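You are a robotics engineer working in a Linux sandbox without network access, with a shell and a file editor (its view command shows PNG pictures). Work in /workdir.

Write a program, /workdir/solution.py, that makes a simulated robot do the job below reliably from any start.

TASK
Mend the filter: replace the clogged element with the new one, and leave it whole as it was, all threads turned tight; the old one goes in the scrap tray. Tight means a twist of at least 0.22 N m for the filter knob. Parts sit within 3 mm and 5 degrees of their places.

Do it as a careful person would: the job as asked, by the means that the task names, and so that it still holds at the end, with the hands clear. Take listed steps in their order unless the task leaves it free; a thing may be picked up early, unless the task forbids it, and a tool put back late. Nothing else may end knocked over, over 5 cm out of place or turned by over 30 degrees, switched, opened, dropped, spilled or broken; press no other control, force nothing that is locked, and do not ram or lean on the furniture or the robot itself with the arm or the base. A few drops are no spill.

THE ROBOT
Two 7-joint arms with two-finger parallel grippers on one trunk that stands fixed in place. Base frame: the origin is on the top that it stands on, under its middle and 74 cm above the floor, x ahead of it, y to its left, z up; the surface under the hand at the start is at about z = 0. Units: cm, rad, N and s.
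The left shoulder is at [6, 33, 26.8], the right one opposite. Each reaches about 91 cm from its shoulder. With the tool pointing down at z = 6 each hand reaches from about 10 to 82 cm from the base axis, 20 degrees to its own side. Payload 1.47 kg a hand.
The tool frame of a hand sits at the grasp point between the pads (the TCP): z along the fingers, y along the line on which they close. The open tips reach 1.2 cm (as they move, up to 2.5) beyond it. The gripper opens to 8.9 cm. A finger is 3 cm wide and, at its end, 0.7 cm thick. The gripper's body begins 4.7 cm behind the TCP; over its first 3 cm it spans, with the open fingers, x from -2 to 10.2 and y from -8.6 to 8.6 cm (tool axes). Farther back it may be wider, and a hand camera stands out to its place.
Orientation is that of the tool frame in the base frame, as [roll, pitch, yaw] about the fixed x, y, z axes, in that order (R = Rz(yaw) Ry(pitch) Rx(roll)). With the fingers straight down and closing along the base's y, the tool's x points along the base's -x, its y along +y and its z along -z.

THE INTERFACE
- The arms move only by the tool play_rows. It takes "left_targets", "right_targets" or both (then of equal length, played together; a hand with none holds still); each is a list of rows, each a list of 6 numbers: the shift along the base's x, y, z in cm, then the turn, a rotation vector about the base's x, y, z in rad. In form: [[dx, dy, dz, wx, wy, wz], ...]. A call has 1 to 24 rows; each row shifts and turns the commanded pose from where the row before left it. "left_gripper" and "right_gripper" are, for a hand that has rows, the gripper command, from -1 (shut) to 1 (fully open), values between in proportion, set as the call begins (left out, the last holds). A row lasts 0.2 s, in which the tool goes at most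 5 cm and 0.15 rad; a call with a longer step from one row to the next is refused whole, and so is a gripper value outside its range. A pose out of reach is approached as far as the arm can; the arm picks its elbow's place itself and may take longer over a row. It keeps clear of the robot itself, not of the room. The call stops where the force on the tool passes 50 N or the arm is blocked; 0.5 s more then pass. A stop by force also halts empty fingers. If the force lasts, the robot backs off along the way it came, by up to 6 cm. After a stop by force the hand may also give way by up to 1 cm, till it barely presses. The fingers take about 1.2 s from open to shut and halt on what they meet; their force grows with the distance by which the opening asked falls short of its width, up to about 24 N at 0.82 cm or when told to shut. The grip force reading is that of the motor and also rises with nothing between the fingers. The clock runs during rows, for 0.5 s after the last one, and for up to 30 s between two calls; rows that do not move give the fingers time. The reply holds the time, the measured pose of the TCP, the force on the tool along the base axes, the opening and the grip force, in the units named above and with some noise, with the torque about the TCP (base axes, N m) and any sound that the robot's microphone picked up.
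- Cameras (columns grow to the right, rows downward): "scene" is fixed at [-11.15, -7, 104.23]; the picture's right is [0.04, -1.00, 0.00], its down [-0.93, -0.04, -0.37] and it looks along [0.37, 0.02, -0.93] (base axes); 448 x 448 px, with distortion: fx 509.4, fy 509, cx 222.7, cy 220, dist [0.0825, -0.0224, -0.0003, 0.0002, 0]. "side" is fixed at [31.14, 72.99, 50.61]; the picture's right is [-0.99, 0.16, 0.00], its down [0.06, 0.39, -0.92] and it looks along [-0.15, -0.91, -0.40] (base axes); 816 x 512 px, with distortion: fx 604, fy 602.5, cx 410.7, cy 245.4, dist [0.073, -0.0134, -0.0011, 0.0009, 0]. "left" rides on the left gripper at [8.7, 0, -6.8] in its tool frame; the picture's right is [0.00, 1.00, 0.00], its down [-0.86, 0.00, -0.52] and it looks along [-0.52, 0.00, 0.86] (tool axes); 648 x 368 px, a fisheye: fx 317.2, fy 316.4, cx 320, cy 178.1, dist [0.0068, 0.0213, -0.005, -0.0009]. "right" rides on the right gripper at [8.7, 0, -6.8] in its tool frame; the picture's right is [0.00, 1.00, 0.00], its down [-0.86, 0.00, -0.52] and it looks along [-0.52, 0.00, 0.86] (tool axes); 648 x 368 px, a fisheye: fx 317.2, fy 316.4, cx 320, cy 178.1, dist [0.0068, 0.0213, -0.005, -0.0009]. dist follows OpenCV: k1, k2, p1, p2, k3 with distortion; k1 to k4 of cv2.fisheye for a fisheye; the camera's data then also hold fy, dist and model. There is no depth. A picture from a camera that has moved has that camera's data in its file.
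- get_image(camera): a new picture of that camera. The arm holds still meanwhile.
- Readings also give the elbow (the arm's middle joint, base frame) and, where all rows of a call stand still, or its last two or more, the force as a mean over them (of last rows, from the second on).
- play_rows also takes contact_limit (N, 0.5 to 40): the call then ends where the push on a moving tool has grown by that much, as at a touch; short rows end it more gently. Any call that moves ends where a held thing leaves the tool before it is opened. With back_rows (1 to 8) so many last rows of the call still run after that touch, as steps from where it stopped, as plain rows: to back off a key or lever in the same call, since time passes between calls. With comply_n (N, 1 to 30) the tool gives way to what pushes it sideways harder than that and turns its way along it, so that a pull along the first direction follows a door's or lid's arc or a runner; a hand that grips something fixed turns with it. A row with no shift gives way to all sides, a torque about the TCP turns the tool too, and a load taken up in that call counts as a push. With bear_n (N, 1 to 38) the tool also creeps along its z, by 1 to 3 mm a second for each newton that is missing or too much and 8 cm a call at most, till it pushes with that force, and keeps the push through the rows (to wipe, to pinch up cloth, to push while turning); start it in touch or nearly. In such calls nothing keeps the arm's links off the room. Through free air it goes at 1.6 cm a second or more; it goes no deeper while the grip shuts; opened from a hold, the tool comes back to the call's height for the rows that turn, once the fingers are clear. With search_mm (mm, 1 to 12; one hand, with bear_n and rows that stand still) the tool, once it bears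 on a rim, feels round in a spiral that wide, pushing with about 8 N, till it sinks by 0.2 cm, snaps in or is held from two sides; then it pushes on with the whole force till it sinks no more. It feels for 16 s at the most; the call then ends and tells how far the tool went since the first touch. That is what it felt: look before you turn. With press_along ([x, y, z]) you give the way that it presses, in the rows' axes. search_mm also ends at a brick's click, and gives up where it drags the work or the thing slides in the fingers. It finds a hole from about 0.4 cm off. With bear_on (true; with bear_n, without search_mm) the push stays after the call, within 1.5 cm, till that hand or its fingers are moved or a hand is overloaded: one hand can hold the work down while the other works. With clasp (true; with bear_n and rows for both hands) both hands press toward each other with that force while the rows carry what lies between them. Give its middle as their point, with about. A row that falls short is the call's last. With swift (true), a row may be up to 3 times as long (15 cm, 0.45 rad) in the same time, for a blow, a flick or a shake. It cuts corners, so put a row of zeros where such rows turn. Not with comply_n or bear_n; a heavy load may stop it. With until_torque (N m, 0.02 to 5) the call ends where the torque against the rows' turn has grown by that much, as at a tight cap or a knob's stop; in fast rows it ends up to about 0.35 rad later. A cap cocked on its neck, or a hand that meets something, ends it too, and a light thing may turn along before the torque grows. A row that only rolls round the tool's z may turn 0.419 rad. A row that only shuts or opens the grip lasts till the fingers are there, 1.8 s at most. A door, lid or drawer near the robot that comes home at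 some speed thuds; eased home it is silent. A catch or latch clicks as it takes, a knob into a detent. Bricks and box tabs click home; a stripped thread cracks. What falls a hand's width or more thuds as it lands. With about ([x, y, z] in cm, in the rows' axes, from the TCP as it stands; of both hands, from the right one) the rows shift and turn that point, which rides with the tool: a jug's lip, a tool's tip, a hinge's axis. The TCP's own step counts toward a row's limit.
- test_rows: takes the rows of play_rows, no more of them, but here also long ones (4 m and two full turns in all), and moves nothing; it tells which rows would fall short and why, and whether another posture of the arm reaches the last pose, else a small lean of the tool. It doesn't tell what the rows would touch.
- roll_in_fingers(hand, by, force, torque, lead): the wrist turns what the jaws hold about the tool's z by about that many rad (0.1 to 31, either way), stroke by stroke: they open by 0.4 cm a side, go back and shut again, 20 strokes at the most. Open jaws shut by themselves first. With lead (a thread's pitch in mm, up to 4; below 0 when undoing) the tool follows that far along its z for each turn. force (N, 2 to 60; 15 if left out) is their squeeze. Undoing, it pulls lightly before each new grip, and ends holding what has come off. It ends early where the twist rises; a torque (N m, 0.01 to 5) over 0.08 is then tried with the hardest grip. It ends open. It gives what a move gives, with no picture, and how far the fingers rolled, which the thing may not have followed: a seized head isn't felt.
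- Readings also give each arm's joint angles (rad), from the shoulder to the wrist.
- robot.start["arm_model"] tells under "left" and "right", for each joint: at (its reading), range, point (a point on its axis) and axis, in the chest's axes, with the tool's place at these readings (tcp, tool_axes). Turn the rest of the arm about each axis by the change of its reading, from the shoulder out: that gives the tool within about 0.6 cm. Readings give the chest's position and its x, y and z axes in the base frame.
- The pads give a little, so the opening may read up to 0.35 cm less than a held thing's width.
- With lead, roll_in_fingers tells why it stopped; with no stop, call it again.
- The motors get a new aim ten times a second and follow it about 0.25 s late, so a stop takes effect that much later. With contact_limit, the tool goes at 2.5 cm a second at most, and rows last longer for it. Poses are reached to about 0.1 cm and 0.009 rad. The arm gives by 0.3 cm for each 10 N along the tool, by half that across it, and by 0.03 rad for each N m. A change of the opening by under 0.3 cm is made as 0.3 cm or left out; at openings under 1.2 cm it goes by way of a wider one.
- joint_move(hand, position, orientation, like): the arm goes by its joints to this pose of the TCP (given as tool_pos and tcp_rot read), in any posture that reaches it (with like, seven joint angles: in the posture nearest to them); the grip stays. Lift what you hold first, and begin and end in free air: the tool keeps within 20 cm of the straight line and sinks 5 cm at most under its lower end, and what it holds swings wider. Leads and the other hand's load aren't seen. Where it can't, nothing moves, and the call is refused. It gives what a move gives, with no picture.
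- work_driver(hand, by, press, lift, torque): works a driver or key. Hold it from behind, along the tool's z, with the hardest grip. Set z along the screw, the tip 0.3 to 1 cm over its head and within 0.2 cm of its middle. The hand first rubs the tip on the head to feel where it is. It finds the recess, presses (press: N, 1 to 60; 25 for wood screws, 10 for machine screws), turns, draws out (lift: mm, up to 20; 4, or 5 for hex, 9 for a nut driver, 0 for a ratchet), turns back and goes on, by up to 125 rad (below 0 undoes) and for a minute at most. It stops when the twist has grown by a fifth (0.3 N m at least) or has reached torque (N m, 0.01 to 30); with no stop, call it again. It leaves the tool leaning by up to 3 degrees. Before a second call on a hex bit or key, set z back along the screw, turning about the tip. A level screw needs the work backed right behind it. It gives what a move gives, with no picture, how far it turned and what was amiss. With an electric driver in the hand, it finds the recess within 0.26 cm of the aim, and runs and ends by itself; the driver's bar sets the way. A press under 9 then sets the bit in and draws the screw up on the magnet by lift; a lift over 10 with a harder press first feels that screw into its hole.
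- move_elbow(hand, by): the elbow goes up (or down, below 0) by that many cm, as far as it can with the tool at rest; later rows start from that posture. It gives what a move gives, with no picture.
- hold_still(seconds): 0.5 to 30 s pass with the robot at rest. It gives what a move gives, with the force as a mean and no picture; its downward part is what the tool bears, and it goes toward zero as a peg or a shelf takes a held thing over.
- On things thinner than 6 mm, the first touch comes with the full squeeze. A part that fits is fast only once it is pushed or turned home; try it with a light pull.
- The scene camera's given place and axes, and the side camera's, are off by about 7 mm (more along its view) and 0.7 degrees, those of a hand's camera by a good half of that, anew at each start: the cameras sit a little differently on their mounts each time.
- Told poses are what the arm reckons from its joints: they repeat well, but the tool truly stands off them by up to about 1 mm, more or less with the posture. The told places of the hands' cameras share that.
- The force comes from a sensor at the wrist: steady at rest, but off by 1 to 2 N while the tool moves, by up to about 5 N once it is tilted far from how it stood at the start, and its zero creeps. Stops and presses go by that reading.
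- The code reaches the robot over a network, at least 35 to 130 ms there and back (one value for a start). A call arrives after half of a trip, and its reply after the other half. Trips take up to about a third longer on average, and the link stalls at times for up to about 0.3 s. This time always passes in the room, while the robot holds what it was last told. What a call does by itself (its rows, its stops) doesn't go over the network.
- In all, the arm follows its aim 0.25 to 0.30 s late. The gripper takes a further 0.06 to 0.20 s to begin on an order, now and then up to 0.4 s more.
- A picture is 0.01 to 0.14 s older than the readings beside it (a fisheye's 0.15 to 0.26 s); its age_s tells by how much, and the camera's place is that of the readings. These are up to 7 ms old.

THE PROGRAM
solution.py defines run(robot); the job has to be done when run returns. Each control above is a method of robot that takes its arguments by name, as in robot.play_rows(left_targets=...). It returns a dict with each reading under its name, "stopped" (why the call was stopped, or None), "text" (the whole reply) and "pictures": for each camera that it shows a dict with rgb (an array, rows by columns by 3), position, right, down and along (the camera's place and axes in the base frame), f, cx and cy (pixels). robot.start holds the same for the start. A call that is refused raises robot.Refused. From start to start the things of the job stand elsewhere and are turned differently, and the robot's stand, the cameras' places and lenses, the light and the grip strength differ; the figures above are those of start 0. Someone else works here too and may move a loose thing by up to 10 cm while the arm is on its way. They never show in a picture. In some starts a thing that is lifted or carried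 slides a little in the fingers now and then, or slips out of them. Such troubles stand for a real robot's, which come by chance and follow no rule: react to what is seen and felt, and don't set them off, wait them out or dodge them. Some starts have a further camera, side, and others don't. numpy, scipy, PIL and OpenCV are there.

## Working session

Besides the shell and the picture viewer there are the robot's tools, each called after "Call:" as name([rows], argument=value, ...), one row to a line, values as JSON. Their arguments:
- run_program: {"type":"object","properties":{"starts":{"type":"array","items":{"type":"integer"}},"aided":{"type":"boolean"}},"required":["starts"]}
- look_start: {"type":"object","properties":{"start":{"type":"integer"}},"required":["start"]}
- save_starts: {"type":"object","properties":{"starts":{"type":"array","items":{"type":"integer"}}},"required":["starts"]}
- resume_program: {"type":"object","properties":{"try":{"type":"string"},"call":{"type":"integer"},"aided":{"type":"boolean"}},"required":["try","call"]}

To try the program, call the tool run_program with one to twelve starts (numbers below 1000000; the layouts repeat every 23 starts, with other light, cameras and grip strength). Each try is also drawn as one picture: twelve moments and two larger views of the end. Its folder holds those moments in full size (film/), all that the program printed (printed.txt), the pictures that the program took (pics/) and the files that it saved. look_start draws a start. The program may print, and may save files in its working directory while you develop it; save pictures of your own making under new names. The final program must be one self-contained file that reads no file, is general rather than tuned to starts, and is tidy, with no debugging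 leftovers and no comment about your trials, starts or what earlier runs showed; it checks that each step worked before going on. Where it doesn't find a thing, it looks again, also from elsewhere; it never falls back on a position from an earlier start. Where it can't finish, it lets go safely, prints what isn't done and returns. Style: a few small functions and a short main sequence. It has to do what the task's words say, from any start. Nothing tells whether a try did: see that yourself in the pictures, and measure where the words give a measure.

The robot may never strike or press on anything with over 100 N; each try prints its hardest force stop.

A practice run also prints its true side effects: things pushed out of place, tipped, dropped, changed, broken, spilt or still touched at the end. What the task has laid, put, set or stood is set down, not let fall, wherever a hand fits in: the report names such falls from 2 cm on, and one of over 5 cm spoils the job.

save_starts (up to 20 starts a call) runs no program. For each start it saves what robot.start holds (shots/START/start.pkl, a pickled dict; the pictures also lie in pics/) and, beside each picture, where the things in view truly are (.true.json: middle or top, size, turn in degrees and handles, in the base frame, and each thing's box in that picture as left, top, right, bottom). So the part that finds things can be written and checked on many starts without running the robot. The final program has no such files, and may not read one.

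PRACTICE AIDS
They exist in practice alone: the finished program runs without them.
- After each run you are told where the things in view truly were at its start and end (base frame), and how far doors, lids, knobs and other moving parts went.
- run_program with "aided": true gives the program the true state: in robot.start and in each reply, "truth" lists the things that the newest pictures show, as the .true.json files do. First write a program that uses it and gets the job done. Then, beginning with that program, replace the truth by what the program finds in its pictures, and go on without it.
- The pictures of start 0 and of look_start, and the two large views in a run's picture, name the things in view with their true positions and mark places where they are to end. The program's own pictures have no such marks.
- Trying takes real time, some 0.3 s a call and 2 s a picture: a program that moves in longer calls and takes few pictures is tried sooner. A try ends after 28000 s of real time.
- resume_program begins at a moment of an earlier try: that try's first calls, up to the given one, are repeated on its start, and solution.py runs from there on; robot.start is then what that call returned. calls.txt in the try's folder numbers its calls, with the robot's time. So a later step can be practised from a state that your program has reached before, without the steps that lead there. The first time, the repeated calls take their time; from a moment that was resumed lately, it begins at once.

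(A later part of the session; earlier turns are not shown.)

```bash
cd /workdir && sed -n 1,450p src.py
```

```text
"""Replace the clogged element of the vacuum filter.

The left hand takes off knob, hood and plate and later builds the filter up again; the right hand
carries the old element to the scrap tray. Parts are found by matching their outlines in the hand
cameras' pictures, and are set down and fitted by touch. Units are cm, rad and N.

A part's pose is (x, y, z of its foot, yaw, tilt, roll). A hand's pose is (x, y, z, yaw, lean),
where yaw points to the side of its camera and a positive lean lowers that side.
"""
from contextlib import suppress
from dataclasses import dataclass, replace
from itertools import compress, cycle, product

import cv2
import numpy as np
from numpy import pi
from numpy.linalg import norm
from scipy import ndimage
from scipy.optimize import least_squares
from scipy.spatial.transform import Rotation

TIGHT = 0.38             # N m at the knob, well over the 0.22 asked for
LEAD = 0.125 / (2 * pi)  # of the knob's thread, per rad
STROKES = 11             # half turns from the thread's bite to tight
BITE = -0.26             # a wing that bites at this angle ends as it stood
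ROD = 13.3               # z of the top of the filter's rod
HOVER = 21               # TCP height that clears all but the leaflet
TIPS = 2.3               # the half open fingers' reach beyond the TCP
LOOKOUTS = np.array([[x, y, 34, yaw, 0] for x, y, yaw in
                     [(32, 14, 0), (38, -2, 0), (28, -8, -pi / 2), (36, 30, -pi / 2), (36, 34, 0), (28, 48, pi / 2)]])
OFFSETS = [(0, 0, 0, 0, 0), (-3, -8, 0, -0.5, 0), (5, 6, 0, 0.5, 0)]  # of one round of lookouts from the next
YAWS = np.arange(32) * pi / 16
LEAN = 0.5               # at which the camera still clears the table
LEVELS = np.array([0, 3, 6, 9, 12, 15, 18])
STILL = [0] * 6
CELL = 0.5
GRID = np.moveaxis(np.mgrid[-10:75:CELL, -70:70:CELL], 0, -1)


class Mishap(Exception):
    """A step did not go as meant."""


class Blocked(Mishap):
    """The hand cannot get to where it should."""


# ---- Shapes ----

def ring(radius, z, count=36):
    angle = np.linspace(0, 2 * pi, count, endpoint=False)
    return np.c_[radius * np.cos(angle), radius * np.sin(angle), np.full(count, z)]


def cylinder(radius, foot, top):
    return np.r_[ring(radius, foot), ring(radius, top)]


def block(width, length, foot, top, fillet):
    corners = [[x * (width / 2 - fillet), y * (length / 2 - fillet), z]
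               for x in (-1, 1) for y in (-1, 1) for z in (foot + fillet, top - fillet)]
    ball = np.vstack([ring(fillet * np.cos(a), fillet * np.sin(a), 12) for a in np.linspace(-1.5, 1.5, 7)])
    return (np.array(corners)[:, None] + ball).reshape(-1, 3)


@dataclass(eq=False)
class Part:
    name: str
    colour: str
    patch: tuple  # of that colour: its radius, and its height above the foot
    solids: list  # convex pieces, as points
    rims: list    # (radius, z) of the circles on its upper faces and, at z = 0, on its foot
    rests: list   # (tilt, roll) in which it can lie when it does not stand
    sides: int    # from which it can be gripped when it lies
    width: float  # between the fingers
    grasp: float  # TCP above its foot when it stands
    waist: float  # where along its axis it is gripped when it lies
    seat: float   # z of its foot in the filter
    ledge: float  # above its foot, where half open fingers bear on it


KNOB = Part("knob", "drab", (0.8, 2.2), [block(1.3, 4.4, 1.2, 3.0, 0.3), cylinder(1.0, 0, 1.3)], [],
            [(1.78, 0), (pi, 0), (0.8, pi / 2), (pi / 2, pi / 2)],
            sides=32, width=1.3, grasp=3.8, waist=2.4, seat=12.5, ledge=3.0)
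HOOD = Part("hood", "glass", (2, 4), [cylinder(4.2, 0, 7.05), cylinder(1.8, 7, 9.05)],
            [(1.8, 9.05), (0.48, 9.05)], [(0.3, 0), (pi / 2, 0), (2.58, 0), (pi, 0)],
            sides=2, width=3.6, grasp=10.25, waist=10.05, seat=3.4, ledge=7.6)
PLATE = Part("plate", "grey", (1.2, 0.4), [cylinder(2.7, 0, 0.3), cylinder(1.1, 0, 1.6)],
             [(0.48, 1.6), (2.7, 0.3), (0.48, 0), (2.7, 0)], [(0.35, 0), (1, 0), (2.46, 0), (pi, 0)],
             sides=32, width=2.2, grasp=2.9, waist=0.15, seat=8.9, ledge=0.3)
NEW = Part("new element", "blue", (1.2, 4.1), [cylinder(2.8, 0, 5.5)], [(1.17, 5.5), (1.17, 0)],
           [(0.3, 0), (pi / 2, 0)], sides=4, width=5.6, grasp=5.4, waist=3.6, seat=3.4, ledge=5.5)
OLD = replace(NEW, name="old element", colour="sooty")

# Fingers, linkage, camera and wrist, in the tool frame.
GRIPPER = np.vstack([*product((-1.5, 0, 1.5), (-5, 5), [1.5]), *product((-3, 0, 3), (-9, -6, 6, 9), [-3]),
                     *product((4, 7, 10, 13), (-3, 0, 3), [-4.5]),
                     ring(5, -10, 8), ring(5, -16, 8), ring(7, -22, 12), ring(10, -28, 12)])


def wrap(angle, middle=0, period=2 * pi):
    return middle + (angle - middle + period / 2) % period - period / 2


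def at(pose, z):
    return np.array([*pose[:2], z, *pose[3:]])


def eased(pose):
    return np.array([*pose[:4], np.clip(pose[4], -LEAN, LEAN)])


def drawn_back(pose, z):
    """The hand pose, moved back along the tool until it is at least that high."""
    yaw, lean = pose[3:]
    return pose + max(z - pose[2], 0) * np.array([*np.tan(lean) * np.array([np.cos(yaw), np.sin(yaw)]), 1, 0, 0])


def frames(poses):
    return Rotation.from_euler("xyz", np.c_[np.full(len(poses), pi), poses[:, :2:-1]])


def carried(points, poses):
    """Points of the tool frame at each of the hand poses."""
    return points @ frames(poses).inv().as_matrix() + poses[:, None, :3]


def placed(points, pose):
    return Rotation.from_euler("zyz", pose[:2:-1]).apply(points) + pose[:3]


def body(part, pose):
    return placed(np.vstack(part.solids), pose)


def footprint(part, pose, margin):
    points = body(part, pose)[:, :2]
    return ((GRID > points.min(0) - margin) & (GRID < points.max(0) + margin)).all(2)


def resting(part, place, yaw, tilt, roll):
    """The pose of a part whose patch of colour is over the place and whose lowest point is level with it."""
    pose = np.array([0, 0, 0, yaw, tilt, roll])
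    pose[:3] = np.subtract(place, [*placed([0, 0, part.patch[1]], pose)[:2], body(part, pose)[:, 2].min()])
    return pose


def grips(part, pose):
    """Hand poses that grip the part, what they cost, and their rightings.

    A righting is the lean at which to set the part down, and how far the hand is then turned from its next grip.
    """
    yaw, tilt = pose[3:5]
    lying = tilt > 0.7
    turns = YAWS[::len(YAWS) // part.sides] if lying and tilt != pi else YAWS
    turns, leans = np.array(list(product(turns, (0, LEAN, -LEAN)))).T
    waist = part.waist if tilt < 2 else min(part.waist, 1)
    x, y, z = placed([0, 0, waist], pose) + [0, 0, 1.3] if lying else placed([0, 0, part.grasp], pose)
    poses = np.c_[np.tile([x, y, max(z, PLATE.grasp)], (len(turns), 1)), yaw + turns, leans]
    if part is PLATE and tilt == pi:
        return poses, 12 * (leans == 0), np.c_[0 * turns, -leans]
    upright = leans - wrap(np.arctan2(np.sin(tilt) * np.cos(turns), np.cos(tilt)), 0.5)
    righting = upright.clip(-1.05, LEAN)
    askew = abs(upright - righting) + abs(np.arcsin(np.sin(tilt) * np.sin(turns)))
    futile = (askew > 0.65) & (tilt < 2)  # it would fall back
    if part is KNOB and not tilt % pi:
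        askew += 1.5 * abs(np.cos(turns))
    if part is HOOD and lying and tilt < 2:
        askew += 5 * (leans * np.cos(turns) < 0)  # the gripper would meet its shoulder
    costs = (4 if tilt else 40) * abs(leans) + 5 * abs(righting) + 15 * askew + 8 * futile
    return poses, costs, np.c_[turns * futile, np.where(futile, leans, righting)]


# ---- Seeing ----

def blur(plan, size):
    return ndimage.gaussian_filter(plan, size / CELL)


def sample(plan, points):
    return ndimage.map_coordinates(plan, (points[..., :2] - GRID[0, 0]).T / CELL, order=0, mode="nearest").T


class View:
    """A hand camera's picture, with its colours told apart from the table's tint, and its edges."""

    def __init__(self, picture, error, tint):
        self.picture, self.error = picture, error
        rgb = picture["rgb"].astype(np.float32)
        self.linear = cv2.GaussianBlur(rgb ** 2, (0, 0), 1) / (2 * np.median(rgb))
        log = np.log(cv2.GaussianBlur(rgb, (0, 0), 1) + 5)
        light, hue = log.mean(2), -np.diff(log, axis=2)
        if tint is None:
            below = (self.plan(np.ones_like(light), 0) > 0) & (norm(GRID - picture["position"][:2], axis=2) < 25)
            tint = np.median(self.plan(hue, 0)[below], axis=0)
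        self.tint = tint
        red, yellow = np.moveaxis(hue - tint, 2, 0)
        table = (abs(red) < 0.035) & (abs(yellow) < 0.06)
        light -= np.median(light[table])
        grey = (abs(red + 0.08) < 0.06) & (abs(yellow + 0.17) < 0.08)
        dark = (light < -0.5) & (abs(red + 0.05) < 0.13) & (abs(yellow + 0.22) < 0.18)
        blue = (red < -0.25) & (yellow < -0.42)
        slate = (abs(red + 0.15) < 0.08) & (abs(yellow + 0.29) < 0.06)
        table = ndimage.binary_erosion(table & (light > -0.5), iterations=2)
        self.masks = dict(table=table, grey=grey & ~dark, drab=grey | dark, blue=blue, red=red > 0.25,
                          glass=(abs(red + 0.07) < 0.045) & (abs(yellow + 0.03) < 0.08) & (abs(light + 0.35) < 0.25),
                          green=(red < -0.3) & (yellow > -0.35),
                          sooty=(dark | slate) & (cv2.blur(blue * 1.0, (81, 81)) < 0.01))
        down, across = np.gradient(cv2.GaussianBlur(np.dstack([light, 2 * red, 2 * yellow]), (0, 0), 1), axis=(0, 1))
        slope = across + 1j * down
        self.edges = np.pad((slope ** 2).sum(2) / ((abs(slope) ** 2).sum(2) + 0.012 ** 2), (0, 1))

    def project(self, points, error=None):
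        """Pixels of points; error is the camera's shift and turn on its mount."""
        camera, error = self.picture, self.error if error is None else error
        axes = np.array([camera["right"], camera["down"], camera["along"]])
        ray = ((points - camera["position"]) @ axes.T - error[:3]) @ Rotation.from_rotvec(error[3:]).as_matrix()
        off = np.hypot(ray[..., 0], ray[..., 1]) + 1e-9
        angle = np.minimum(np.arctan2(off, ray[..., 2]), 1.5)
        scale = angle * np.polyval([*camera["dist"][::-1], 1], angle ** 2) / off
        return ray[..., :2] * scale[..., None] * [camera["f"], camera["fy"]] + [camera["cx"], camera["cy"]]

    def plan(self, image, z):
        """The image as it lies on the grid at that height."""
        pixels = self.project(np.dstack([GRID, np.full(GRID.shape[:2], z)]))
        return cv2.remap(image.astype(np.float32), pixels.astype(np.float32), None, cv2.INTER_LINEAR)

    def patches(self, colour, z, size):
        """How much each cell of the grid looks like a patch of that colour and size near the table."""
        plan = self.plan(self.masks[colour], z)
        strength = np.maximum(blur(plan, size) - 1.2 * blur(plan, 3 * size), 0)
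        return strength * (blur(self.plan(self.masks["table"], z), 3 * size) > 0.03) * (GRID[..., 0] > -5)

    def tray(self):
        """The middle of the red tray, or None."""
        red = (self.plan(self.masks["red"], 2.5) > 0.5).astype(np.uint8)
        for contour in cv2.findContours(red, cv2.RETR_EXTERNAL, cv2.CHAIN_APPROX_SIMPLE)[0]:
            (column, row), size, _ = cv2.minAreaRect(contour)
            if 10 < min(size) * CELL and max(size) * CELL < 21:
                return GRID[round(row), round(column)]

    def outline(self, part, pose):
        """Points on the part's visible edges, and their normals in the picture as complex numbers."""
        pixels = [self.project(placed(solid, pose)).astype(np.float32) for solid in part.solids]
        hulls = [cv2.convexHull(p, returnPoints=False)[:, 0] for p in pixels]
        loops = [(solid[hull], [p[h] for p, h in zip(pixels, hulls) if h is not hull])
                 for solid, hull in zip(part.solids, hulls)]
        for radius, z in part.rims:
            middle, above = placed([[0, 0, z], [0, 0, 2 * z - 0.1]], pose)
            if (above - middle) @ (self.picture["position"] - middle) > 0:
                loops.append((ring(radius, z), []))
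        points, normals = [], []
        for loop, covers in loops:
            loop = np.r_[loop, loop[:1]]
            length = np.r_[0, np.cumsum(norm(np.diff(self.project(placed(loop, pose)), axis=0), axis=1))]
            steps = np.linspace(0, length[-1], int(np.clip(length[-1] / 3, 16, 50)), endpoint=False)
            dots = np.column_stack([np.interp(steps, length, column) for column in loop.T])
            uv = self.project(placed(dots, pose))
            along = (np.roll(uv, -1, 0) - np.roll(uv, 1, 0)) @ [1, 1j]
            shown = [all(cv2.pointPolygonTest(cover, tuple(p), False) < 0 for cover in covers) for p in uv]
            points.append(dots[shown])
            normals.append(1j * np.exp(1j * np.angle(along[shown])))
        return np.vstack(points), np.hstack(normals)

    def slide(self, part, pose, reach):
        """The best level shift of the outline within reach: its score (1 at best) and the pose."""
        points, normals = self.outline(part, pose)
        points = placed(points, pose)
        middle = points.mean(0)
        step = norm(middle - self.picture["position"]) / 140
        count = int(reach / step)
        shifts = np.mgrid[-count:count + 1, -count:count + 1, 0:1].reshape(3, -1).T * step
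        pixels = self.project(points) + (self.project(middle + shifts) - self.project(middle))[:, None]
        u, v = np.rint(pixels).astype(int).clip(-1, np.array(self.edges.shape[::-1]) - 1).T
        scores = (normals.conj() ** 2 @ self.edges[v, u]).real / len(points)
        return scores.max(), pose + [*shifts[scores.argmax()], 0, 0, 0]

    def snap(self, part, pose, reach):
        """A function that gives the outline's distances from the best edges within reach (pixels)."""
        points, normals = self.outline(part, pose)
        normals = np.c_[normals.real, normals.imag]
        steps = np.arange(-reach - 1, reach + 1.1, 0.25)
        lines = self.project(placed(points, pose))[:, None] + steps[:, None] * normals[:, None]
        profile = cv2.remap(self.linear, lines.astype(np.float32), None, cv2.INTER_LINEAR,
                            borderMode=cv2.BORDER_REPLICATE)
        change = profile[:, 8:] - profile[:, :-8]
        contrast = norm(np.dstack([change.mean(2), 2 * np.diff(change, axis=2)]), axis=2)
        best = contrast.argmax(1)
        weight = np.minimum(contrast.max(1) / 15, 1) * (best > 0) * (best < contrast.shape[1] - 1)
        edge = lines[np.arange(len(best)), best + 4]
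        return lambda pose, error=None: ((self.project(placed(points, pose), error) - edge) * normals).sum(1) * weight

    def guess(self, part, place, rest, reach):
        """The pose within reach of the place that suits that way of resting best."""
        count = 3 * norm(np.ptp(np.vstack(part.solids), axis=0)) if rest[0] % pi or part is KNOB else 1
        tries = [self.slide(part, resting(part, place, yaw, *rest), reach) for yaw in np.arange(0, 2 * pi, 2 * pi / count)]
        return refine([self], part, max(tries, key=lambda found: found[0])[1])


def sightings(views, colour, z, size):
    """The likeliest places of a patch of colour at that height, each with the views that show it best."""
    strengths = np.array([view.patches(colour, z, size) for view in views])
    total = strengths.sum(0)
    peaks = np.argwhere((total == ndimage.maximum_filter(total, 9)) & (total > 0.1))
    for row, column in sorted(peaks, key=lambda peak: -total[tuple(peak)])[:8]:
        for index in np.argsort(-strengths[:, row, column])[:3]:
            yield GRID[row, column], views[index]


def candidates(views, part):
    """Poses in which the part may rest on the table."""
    for rest in [(0, 0), *part.rests]:
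        z = placed([0, 0, part.patch[1]], resting(part, (0, 0, 0), 0, *rest))[2]
        for place, view in sightings(views, part.colour, z, part.patch[0]):
            yield view.guess(part, (*place, 0), rest, 2.5)


def refine(views, part, pose, free=None):
    """The pose after fitting its free entries (place and yaw, if none are named) to the edges."""
    free = np.eye(6)[free or ([0, 1, 3] if part is KNOB or pose[4] % pi else [0, 1])]
    for reach in (5, 3, 2):
        misfits = [view.snap(part, pose, reach) for view in views]
        fit = least_squares(lambda d: np.hstack([d, *(misfit(pose + d @ free) for misfit in misfits)]),
                            np.zeros(len(free)), loss="cauchy", f_scale=0.7)
        pose = pose + fit.x @ free
    return pose


def support(views, part, pose, slack=0.7):
    """How well each of the views bears the pose out."""
    return np.array([max(view.slide(part, pose, slack)[0] - 0.4, 0) for view in views])


def calibrated(views, part, pose):
    """The part's pose, fitted together with the camera's error, which the views take on."""
    error, free = views[0].error, np.eye(6)[[0, 1, 3]]
    for reach in (2.0, 0.4):
        misfits = [view.snap(part, refine([view], part, view.slide(part, pose, reach)[1]), 2) for view in views]
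        fit = least_squares(lambda v: np.hstack([v[2:] / [1, 0.1, 0.1, 0.2, 0.0015, 0.0015, 0.0015],
                                                 *(misfit(pose + v[:3] @ free, v[3:]) for misfit in misfits)]),
                            np.r_[0, 0, 0, error], loss="soft_l1", x_scale=[1, 1, 0.3, 1, 1, 1, 0.05, 0.05, 0.05])
        pose, error = pose + fit.x[:3] @ free, fit.x[3:]
        for view in views:
            view.error = error
    return pose


# ---- Moving ----

class Hand:
    """One arm. Its twist is its yaw from the line that leads out from its shoulder."""

    def __init__(self, robot, side):
        self.robot, self.side, self.reply = robot, side, robot.start
        self.sign = 1 if side == "left" else -1
        self.shoulder = np.array(robot.start["arm_model"][side]["point"][0][:2])
        self.offsets = cycle(OFFSETS)
        self.error, self.tint = np.zeros(6), None
        self.held, self.load = 0, None  # what it holds: its width, and its points in the tool frame

    def read(self, name):
        return np.array(self.reply[f"{self.side}_{name}"])

    @property
    def pose(self):
        return np.array([*self.read("tool_pos"), *self.read("tcp_rot")[:0:-1]])

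    @property
    def twist(self):
        return wrap(self.polar(self.pose)[3], self.sign * self.read("joint angles")[6])

    def polar(self, poses):
        """Radius and azimuth from the shoulder, z, twist and lean."""
        x, y, z, yaw, lean = np.transpose(poses)
        offset = x - self.shoulder[0] + 1j * (y - self.shoulder[1])
        return np.array([abs(offset), np.angle(offset), z, wrap(yaw - np.angle(offset)), lean])

    def arc(self, stops, count):
        """The hand's pose, and so many more to each stop in turn, on arcs round the shoulder."""
        corners = self.polar([self.pose, *stops])
        corners[3, 0] = self.twist
        steps = np.arange(count * len(stops) + 1) / count
        radius, azimuth, z, twist, lean = (np.interp(steps, range(len(c)), c) for c in corners)
        x, y = self.shoulder[:, None] + radius * [np.cos(azimuth), np.sin(azimuth)]
        return np.c_[x, y, z, azimuth + twist, lean]

    def rows(self, path):
        before = Rotation.concatenate([Rotation.from_euler("xyz", self.read("tcp_rot")), frames(path[1:])])[:-1]
        return np.c_[np.diff(path[:, :3], axis=0), (frames(path[1:]) * before.inv()).as_rotvec()]

    def path(self, pose, step):
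        """The arc to the pose in steps that are no longer than that."""
        rows = self.rows(self.arc([pose], 8))
        count = 8 * max(norm(rows[:, :3], axis=1).max() / step, norm(rows[:, 3:], axis=1).max() / 0.13)
        return self.arc([pose], int(count) + 1)

    def route(self, pose):
        """Up, across and down to the pose; the hand leans far only on the spot."""
        up, over = (at(end, max(end[2], HOVER)) for end in (self.pose, pose))
        return [up, eased(over), over, pose]

    def can_follow(self, path):
        rows = self.rows(path[np.linspace(0, len(path) - 1, 25).round().astype(int)])
        return "every row is in reach" in self.robot.test_rows(**{f"{self.side}_targets": rows.tolist()})["text"]

    def reaches(self, pose):
        return self.can_follow(self.arc(self.route(at(pose, pose[2] - 1.5)), 6))

    def lookouts(self):
        """Poses from which to view the table; each round is from somewhat elsewhere."""
        return filter(self.reaches, (LOOKOUTS + next(self.offsets)) * [1, self.sign, 1, self.sign, 1])

    def play(self, rows, **options):
        """Play the rows; tells whether a limit among the options ended them."""
        for first in range(0, len(rows), 24):
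            targets = {f"{self.side}_targets": np.array(rows[first:first + 24], float).tolist()}
            self.reply = self.robot.play_rows(**targets, **options)
            stopped = self.reply["stopped"]
            if self.read("opening") < self.held - 0.6 or "left the tool" in self.reply["text"]:
                self.held = 0
                raise Mishap("it slipped out of the fingers")
            if stopped and not options:
                raise Mishap(stopped)
            if stopped:
                return True
        return False

    def follow(self, path, **options):
        stopped = self.play(self.rows(path), **options)
        if not stopped and norm(self.pose[:3] - path[-1, :3]) > 1:
            raise Mishap("the arm fell short")
        return stopped

    def move(self, pose, step=3, **options):
        return self.follow(self.path(pose, step), **options)

    def lower(self, pose):
        if pose[2] < self.pose[2] - 0.3 and self.move(pose, contact_limit=8):
            raise Blocked("something is in the way")

    def travel(self, pose):
        for stop in self.route(pose)[:-1]:
            if abs(self.rows(self.arc([stop], 1)) / [0.2, 0.2, 0.2, 0.02, 0.02, 0.02]).max() > 1:
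                self.move(stop)
        self.lower(pose)

    def rise(self, **options):
        up = at(self.pose, max(self.pose[2], HOVER))
        return self.move(up, **options) or self.move(eased(up), **options)
```

```bash
cd /workdir && sed -n 451,900p src.py
```

```text
    def touch(self, pose):
        return self.move(pose, step=0.15, contact_limit=2.5)

    def turn(self, angle, lead=0.0, **options):
        count = int(abs(angle) / 0.3) + 1
        return self.play([[0, 0, lead * angle / count, 0, 0, angle / count]] * count, **options)

    def shut(self):
        if self.play([STILL], **{f"{self.side}_gripper": -1}):
            raise Blocked("the fingers met something fixed")
        if self.read("opening") < 1:
            raise Mishap("the fingers missed it")
        self.held = self.read("opening")

    def open(self, command=1):
        self.held = 0
        self.play([STILL], **{f"{self.side}_gripper": command})

    def feel(self, z):
        """How much higher than z the half open fingers come to bear."""
        self.open()
        self.move(at(self.pose, z + TIPS + 1.5))
        self.open(0)
        self.touch(at(self.pose, z + TIPS - 1))
        excess = self.pose[2] - z - TIPS
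        self.move(at(self.pose, z + TIPS + 1.5))
        self.release()
        return excess

    def let_go(self):
        """Lower what it holds until that is borne, open and rise."""
        if self.held:
            self.touch(at(self.pose, 2))
        self.release()

    def release(self):
        self.open()
        self.rise()

    def raise_elbow(self):
        with suppress(self.robot.Refused):
            self.reply = self.robot.move_elbow(hand=self.side, by=30)

    def back_off(self):
        """Rise; keep what it holds unless that is fast."""
        self.raise_elbow()
        if not self.held or self.rise(contact_limit=12):
            self.release()

    def stow(self):
        self.travel(np.array([30, 44 * self.sign, 34, 0, 0]))


# ---- The knob's thread ----

def comes_up(hand):
    """Whether the knob follows a light pull; if not, the pull is taken back."""
    free = hand.pose[2] + 0.3
    for steps in range(1, 8):
        hand.play([[0, 0, 0.15, 0, 0, 0], STILL])
        if hand.pose[2] > free:
            return True
        if hand.read("force")[2] < -4:
            break
    hand.play([[0, 0, -0.15, 0, 0, 0]] * steps)
    return False


def regrip(hand, point, twist):
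    """Take the wing again, by half turns as near to that twist as may be."""
    hand.open()
    hand.turn(wrap(hand.twist, twist, pi) - hand.twist)
    hand.move(np.array([*point, hand.pose[3], 0]))
    hand.shut()


def unscrew(hand, point):
    for _ in range(STROKES + 6):
        angle = max(pi / 2 - hand.twist, 0)
        hand.turn(angle, LEAD)
        point = point + [0, 0, LEAD * angle]
        if comes_up(hand):
            return
        regrip(hand, point, -1)
    raise Mishap("it does not come off")


def torque(hand):
    hand.play([STILL])
    return hand.read("torque")[2]


def tighten(hand):
    for _ in range(20):
        hand.turn(-0.04)
        twist = np.mean([torque(hand) for _ in range(4)])
        if twist > TIGHT:
            print(f"The knob bears a twist of {twist:.2f} N m.")
            return True
    return False


# ---- The job ----

class Job:
    def __init__(self, robot):
        self.left, self.right = Hand(robot, "left"), Hand(robot, "right")
        self.clear = 0                # how often the first views saw the table through each cell of each level
        self.poses = {}               # of the parts whose places are known
        self.sought = []              # poses at which the present part was sought since it was last held
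        self.tried = []               # hand poses chosen for the present part that have not worked
        self.axis = self.wing = None  # the filter's, and the yaw of its knob
        self.tray = None              # its middle

    def look(self, hand, pose=None):
        if pose is not None:
            hand.travel(pose)
        view = View(hand.robot.get_image(camera=hand.side)["pictures"][hand.side], hand.error, hand.tint)
        hand.tint = view.tint
        if self.axis is None:
            self.clear += np.array([view.plan(view.masks["table"], z) > 0.9 for z in LEVELS])
        return view

    def seat(self, part):
        return np.array([*self.axis, part.seat, self.wing, 0, 0])

    def heights(self):
        """How high things stand on the grid; where the table was never seen behind them, they count as tall."""
        heights = ndimage.grey_opening(np.where(self.clear.T >= 2, LEVELS, 30.0).min(2).T, 3)
        heights[(norm(GRID - self.axis, axis=2) < 9) & (heights > 0)] = 4.5
        heights[norm(GRID - self.axis, axis=2) < 1.5] = ROD
        if self.tray is not None:
            heights[(abs(GRID - self.tray) < 10).all(2)] = 4
        for part, pose in self.poses.items():
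            heights = np.maximum(heights, footprint(part, pose, 0.5) * body(part, pose)[:, 2].max())
        return heights

    def tops(self, points, margin=0):
        """How high things stand within the margin round each of the points."""
        return sample(ndimage.maximum_filter(self.heights(), 1 + int(2 * margin / CELL)), points)

    def room(self, z):
        """How far each cell of the grid is from what stands higher than z."""
        return ndimage.distance_transform_edt(self.heights() <= z) * CELL

    def awkwardness(self, hand, poses):
        """What each hand pose costs for its twist, and for bringing the gripper near to things or the shoulder."""
        points = carried(GRIPPER, poses)
        cramp = np.maximum(26 - norm(points[:, -12:, :2].mean(1) - hand.shoulder, axis=1), 0)
        depths = sum((self.tops(points, margin) - points[..., 2]).clip(0, 2).sum(1) for margin in (0, 1, 2.5))
        return abs(hand.polar(poses)[3]) + 2 * cramp + depths

    def choose(self, hand, poses, costs):
        """The index of the hand pose in reach that costs least, is not awkward and is unlike those that failed."""
        costs = costs + self.awkwardness(hand, poses)
        for failed in self.tried:
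            near = np.exp(-norm(poses[:, :2] - failed[:2], axis=1) / 4)
            costs += near * np.where(abs(wrap(poses[:, 3] - failed[3])) < 1.3, 45, 15)
        for index in np.argsort(costs)[:300]:
            if abs(hand.polar(poses[index])[3]) < 3 and hand.reaches(poses[index]):
                self.tried.append(poses[index])
                return index
        raise Blocked("it is out of reach")

    def calibrate(self, hand, part, pose):
        """Look at the part on the filter from both sides to learn its pose and the camera's error."""
        azimuth = hand.polar([*pose[:3], 0, 0])[1]
        for turn in (pi / 2, pi / 3):
            views = [self.look(hand, np.array([*pose[:2], z, azimuth + side * turn, 0]))
                     for side, z in ((1, 26), (1, 19), (-1, 19), (-1, 26))]
            pose = calibrated(views, part, pose)
            if min(view.slide(part, pose, 0)[0] for view in views) > 0.55:
                hand.error = views[0].error
                return pose
        raise Mishap(f"the {part.name} is not clearly seen")

    def survey(self, hand):
        return [self.look(hand, lookout) for lookout in hand.lookouts()]

    def search(self, hand, part):
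        """Look for the part on the filter and on the table; places where it was sought in vain count for less."""
        views, seat = self.survey(hand), self.seat(part)
        hanging = [view.guess(part, seat[:3], (tilt, 0), 2.5) for view in views for tilt in (0, 0.25, 0.5)]
        loose = [pose for pose in candidates(views, part)
                 if norm(pose[:2] - hand.shoulder) > 9.5 and np.median(self.tops(body(part, pose))) < LEVELS[-1]]
        pose = max([seat, *hanging, *loose], key=lambda pose: (support(views, part, pose).sum() + 0.1)
                   * 0.75 ** sum(norm(pose[:2] - sought[:2]) < 4 for sought in self.sought))
        views = [*compress(views, support(views, part, pose))]
        if pose[4] % pi and part is not KNOB:
            pose = refine(views, part, pose, [0, 1, 2, 3, 4])
            pose[2] -= min(body(part, pose)[:, 2].min(), 0)
        return refine(views, part, pose)

    def confirm(self, hand, part, pose):
        """The part's pose as seen from nearby; after failures a poorer match will do."""
        view = self.look(hand)
        pose = refine([view], part, view.slide(part, pose, 1.5)[1])
        if view.slide(part, pose, 0)[0] < (0.48 if pose[4] else 0.6) - 0.04 * min(len(self.sought), 4):
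            raise Mishap("it is no longer where it was")
        return pose

    def drag(self, hand, part, pose):
        """Draw a part that the fingers cannot get round toward free table, with their tips on its top."""
        points = body(part, pose)
        middle = (points.min(0) + points.max(0))[:2] / 2
        ways = ring(5, 0, 16)
        stops = middle + ways[:, :2] * np.array([0.4, 0.7, 1])[:, None, None]
        way = ways[sample(self.room(0), stops).sum(0).argmax()]
        poses = np.array([[*middle, points[:, 2].max() + TIPS, yaw, 0] for yaw in YAWS])
        hand.rise()
        start = poses[self.choose(hand, poses, self.awkwardness(hand, poses + [*way, 0, 0]))]
        hand.open(-1)
        hand.travel(at(start, start[2] + 2))
        hand.touch(at(start, TIPS + 1))
        hand.play([STILL] * 2 + [[*way / 12, 0, 0, 0]] * 12, bear_n=5, contact_limit=12)
        hand.rise()
        self.sought = []

    def take(self, hand, part, pose):
        """Grip the part. Tells the grip's righting, or None if the part is held squarely."""
        self.sought.append(pose)
        mounted = norm(pose[:2] - self.axis) < 2.5 and abs(pose[4]) < 0.2
        if mounted:
            pose = np.array([*self.axis, max(pose[2], part.seat), pose[3], 0, 0])
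        poses, costs, rightings = grips(part, pose)
        try:
            index = self.choose(hand, poses, costs * (100 if mounted else 1))
            for height in (HOVER, 0):
                hand.travel(drawn_back(grips(part, pose)[0][index], height))
                pose = pose if mounted else self.confirm(hand, part, pose)
            grip = grips(part, pose)[0][index]
            hand.move(grip)
            hand.shut()
        except Blocked:
            if norm(pose[:2] - self.axis) > 3:
                self.drag(hand, part, pose)
            raise
        hand.load = frames(grip[None]).apply(body(part, pose) - grip[:3], inverse=True)
        self.sought = []
        self.tried.pop()
        if mounted and part is KNOB:
            unscrew(hand, grip[:3])
        if part is PLATE and pose[4] == pi and grip[4]:
            self.turn_over(hand, -grip[4])
        return rightings[index] if pose[4] or grip[4] or not -0.5 < hand.held - part.width < 0.3 else None

    def turn_over(self, hand, lean):
        """Draw the lower edge of the plate, which is held by its rim, across the rod so that it swivels."""
        ways = np.sign(lean) * ring(1, 0, len(YAWS))
        poses = np.c_[[*self.axis, ROD + 2.1] - 2.3 * ways, YAWS, np.full(len(YAWS), lean)]
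        index = self.choose(hand, poses, 0)
        hand.travel(poses[index])
        hand.play([[*0.25 * ways[index], 0, 0, 0]] * 24, contact_limit=30)

    def carry(self, hand, pose):
        """Take the load to over that hand pose, no higher than it takes to clear what is on the way."""
        path = hand.path(at(pose, hand.pose[2]), 2)
        points = carried(np.vstack([GRIPPER, *(hand.load * [share, share, 1] for share in (0, 0.5, 1))]), path)
        ceiling = np.maximum(path[:, 2] - points[..., 2].min(1) + ROD + 2, HOVER)
        needed = np.minimum(path[:, 2] + (self.tops(points, 2) - points[..., 2]).max(1) + 2, ceiling)
        steps = np.arange(len(path))
        path[:, 2] = (needed - 3 * abs(steps - steps[:, None])).max(1)
        if not hand.can_follow(np.vstack([hand.pose, path])):
            path[:, 2] = path[:, 2].clip(HOVER)
        if hand.move(path[0], contact_limit=15):
            raise Mishap("it is held fast")
        hand.follow(path)

    def set_down(self, hand, pose):
        """Carry the load to that place and lower it until it is borne; after failures, with more care."""
        self.carry(hand, eased(pose))
        above = at(pose, pose[2] + 1 + min(len(self.tried), 4) - carried(hand.load, pose[None])[..., 2].min())
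        if pose[4] >= -LEAN:
            hand.lower(above)
        else:
            hand.raise_elbow()
            hand.travel(above)
        if not hand.touch(at(pose, 1.5)):
            raise Mishap("nothing bears it")
        self.tried.pop()
        hand.release()

    def put_aside(self, hand, part, righting=None):
        """Set the part down on free table: as it stands, or righted and placed so as to be easily taken again."""
        turn, lean = (0, 0) if righting is None else righting
        spots, room, space = (plan[::4, ::4] for plan in (GRID, self.room(0), self.room(ROD)))
        radius = norm(spots - hand.shoulder, axis=2)
        free = (room > 5) & (radius > 24) & (radius < 54) & (spots[..., 0] > 15) & (abs(spots[..., 1]) < 51)
        free &= hand.sign * (spots[..., 1] - self.axis[1]) > 10
        costs = 3 * np.maximum(8.5 - room, 0) + 0.3 * norm(spots - hand.pose[:2], axis=2)
        costs += (0.5 if righting is None else 1.5) * np.maximum(16 - space, 0) + abs(lean) * np.maximum(14 - room, 0)
        yaws = YAWS[8::16] if lean < -LEAN else YAWS[::2]
        poses = np.array([[*spot, part.grasp, yaw, lean] for spot in spots[free] for yaw in yaws])
        costs = np.repeat(costs[free], len(yaws))
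        if righting is not None:
            costs += 2 * self.awkwardness(hand, poses + [0, 0, 0, -turn, LEAN - lean])
        pose = poses[self.choose(hand, poses, costs)]
        self.set_down(hand, pose)
        if righting is None:
            self.poses[part] = np.array([*pose[:2], 0, pose[3] + pi / 2, 0, 0])
        return True

    def find_tray(self, hand):
        for _ in OFFSETS:
            middles = [middle for middle in map(View.tray, self.survey(hand)) if middle is not None]
            if middles:
                self.tray = self.look(hand, np.array([*np.median(middles, axis=0), HOVER + 3, 0, 0])).tray()
            if self.tray is not None:
                return
        raise Mishap("the tray is not seen")

    def put_in_tray(self, hand, part):
        """Set the part down near the tray's middle, and look whether the tray is still round it."""
        poses = np.array([[*self.tray + [out, 0], part.grasp, yaw, hand.pose[4]] for out in range(4) for yaw in YAWS])
        pose = eased(poses[self.choose(hand, poses, 0.5 * (poses[:, 0] - self.tray[0]) ** 2)])
        self.set_down(hand, pose)
        self.tray = self.look(hand, np.array([*pose[:2], HOVER + 3, 0, 0])).tray()
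        if self.tray is None:
            self.find_tray(hand)
        return norm(self.tray - pose[:2]) < 4.5

    def fit(self, hand, part):
        """Lower the part over the rod and feel whether it is home; if not, take hold of it again."""
        home = part.seat + part.grasp
        poses = np.array([[*self.axis, home, yaw, 0] for yaw in YAWS])
        pose = at(poses[self.choose(hand, poses, 0)], ROD + 2 + part.grasp)
        self.carry(hand, pose)
        hand.lower(pose)
        hand.touch(at(pose, home - 1.2))
        for margin in (0.25, 2):
            if hand.pose[2] > home + margin:
                hand.play([STILL] * 2, bear_n=5, search_mm=6)
        if hand.pose[2] > home + 2:
            raise Mishap("it does not go over the rod")
        excess = hand.feel(part.seat + part.ledge)
        if abs(excess) < 0.3:
            self.poses[part] = self.seat(part)
            return True
        self.take(hand, part, self.seat(part) + [0, 0, excess, 0, 0, 0])
        return False

    def screw_on(self, hand, part):
        """Set the knob on the rod and turn it until it is tight, which has to take the whole thread."""
        start = np.array([*self.axis, HOVER, self.wing + pi / 2 + BITE, 0])
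        start[3] = wrap(start[3], hand.polar(start)[1] + 1, pi)
        self.carry(hand, start)
        hand.touch(at(start, part.seat + part.grasp))
        hand.play([STILL] * 2, bear_n=3)
        point = np.array([*self.axis, hand.pose[2]])
        for stroke in range(STROKES + 6):
            angle = -2 - hand.twist
            if hand.turn(angle, LEAD, until_torque=0.12) and tighten(hand):
                hand.release()
                return stroke >= STROKES - 2
            point = point + [0, 0, LEAD * angle]
            if stroke == 0 and comes_up(hand):
                return False
            regrip(hand, point, 1)
        raise Mishap("it does not get tight")

    def bring(self, hand, part, deliver):
        """Take the part and deliver it; one that sits badly in the fingers is set down and taken anew."""
        righting, self.tried = None, []
        for attempt in range(20):
            try:
                if attempt:
                    hand.back_off()
                if hand.held:
                    self.put_aside(hand, part, righting)
                pose, righting = self.poses.pop(part) if part in self.poses else self.search(hand, part), None
                if part is OLD and norm(pose[:2] - self.tray) < 6:
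                    return
                righting = self.take(hand, part, pose)
                if righting is not None and part is not OLD:
                    self.put_aside(hand, part, righting)
                elif deliver(hand, part):
                    return
            except Mishap as mishap:
                print(f"The {part.name}: {mishap}.")
        raise Mishap(f"the {part.name} could not be brought to its place")

    def find_filter(self):
        self.right.stow()
        for _ in OFFSETS:
            views = self.survey(self.left)
            poses = [view.guess(KNOB, (*place, KNOB.seat), (0, 0), 5) for place, view in sightings(views, "green", 2, 4)]
            scores = [support(views, KNOB, pose, 1.2).sum() for pose in poses]
            if max(scores, default=0) > 0.7:
                pose = self.calibrate(self.left, KNOB, poses[np.argmax(scores)])
                self.axis, self.wing = pose[:2], pose[3]
                self.poses = {part: self.seat(part) for part in (OLD, PLATE, HOOD, KNOB)}
                return
        raise Mishap("the filter is not seen")

    def open_filter(self):
        for part in (KNOB, HOOD, PLATE):
            self.bring(self.left, part, self.put_aside)
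        self.left.stow()

    def scrap_old_element(self):
        self.find_tray(self.right)
        self.calibrate(self.right, OLD, self.seat(OLD))
        self.bring(self.right, OLD, self.put_in_tray)
        self.right.stow()

    def fit_new_element(self):
        self.poses[NEW] = self.search(self.left, NEW)
        self.clear[:, footprint(NEW, self.poses[NEW], 0.7)] = 2  # its place will be free
        self.bring(self.left, NEW, self.fit)

    def close_filter(self):
        for part in (PLATE, HOOD):
            self.bring(self.left, part, self.fit)
        self.bring(self.left, KNOB, self.screw_on)
        self.left.stow()


def run(robot):
    job = Job(robot)
    steps = [job.find_filter, job.open_filter, job.scrap_old_element, job.fit_new_element, job.close_filter]
    try:
        while steps:
            steps[0]()
            steps.pop(0)
    except (Mishap, robot.Refused) as trouble:
        print(f"Stopped: {trouble}. Not done: {', '.join(step.__name__.replace('_', ' ') for step in steps)}.")
        for hand in (job.left, job.right):
            with suppress(Mishap, robot.Refused):
                hand.let_go()
```

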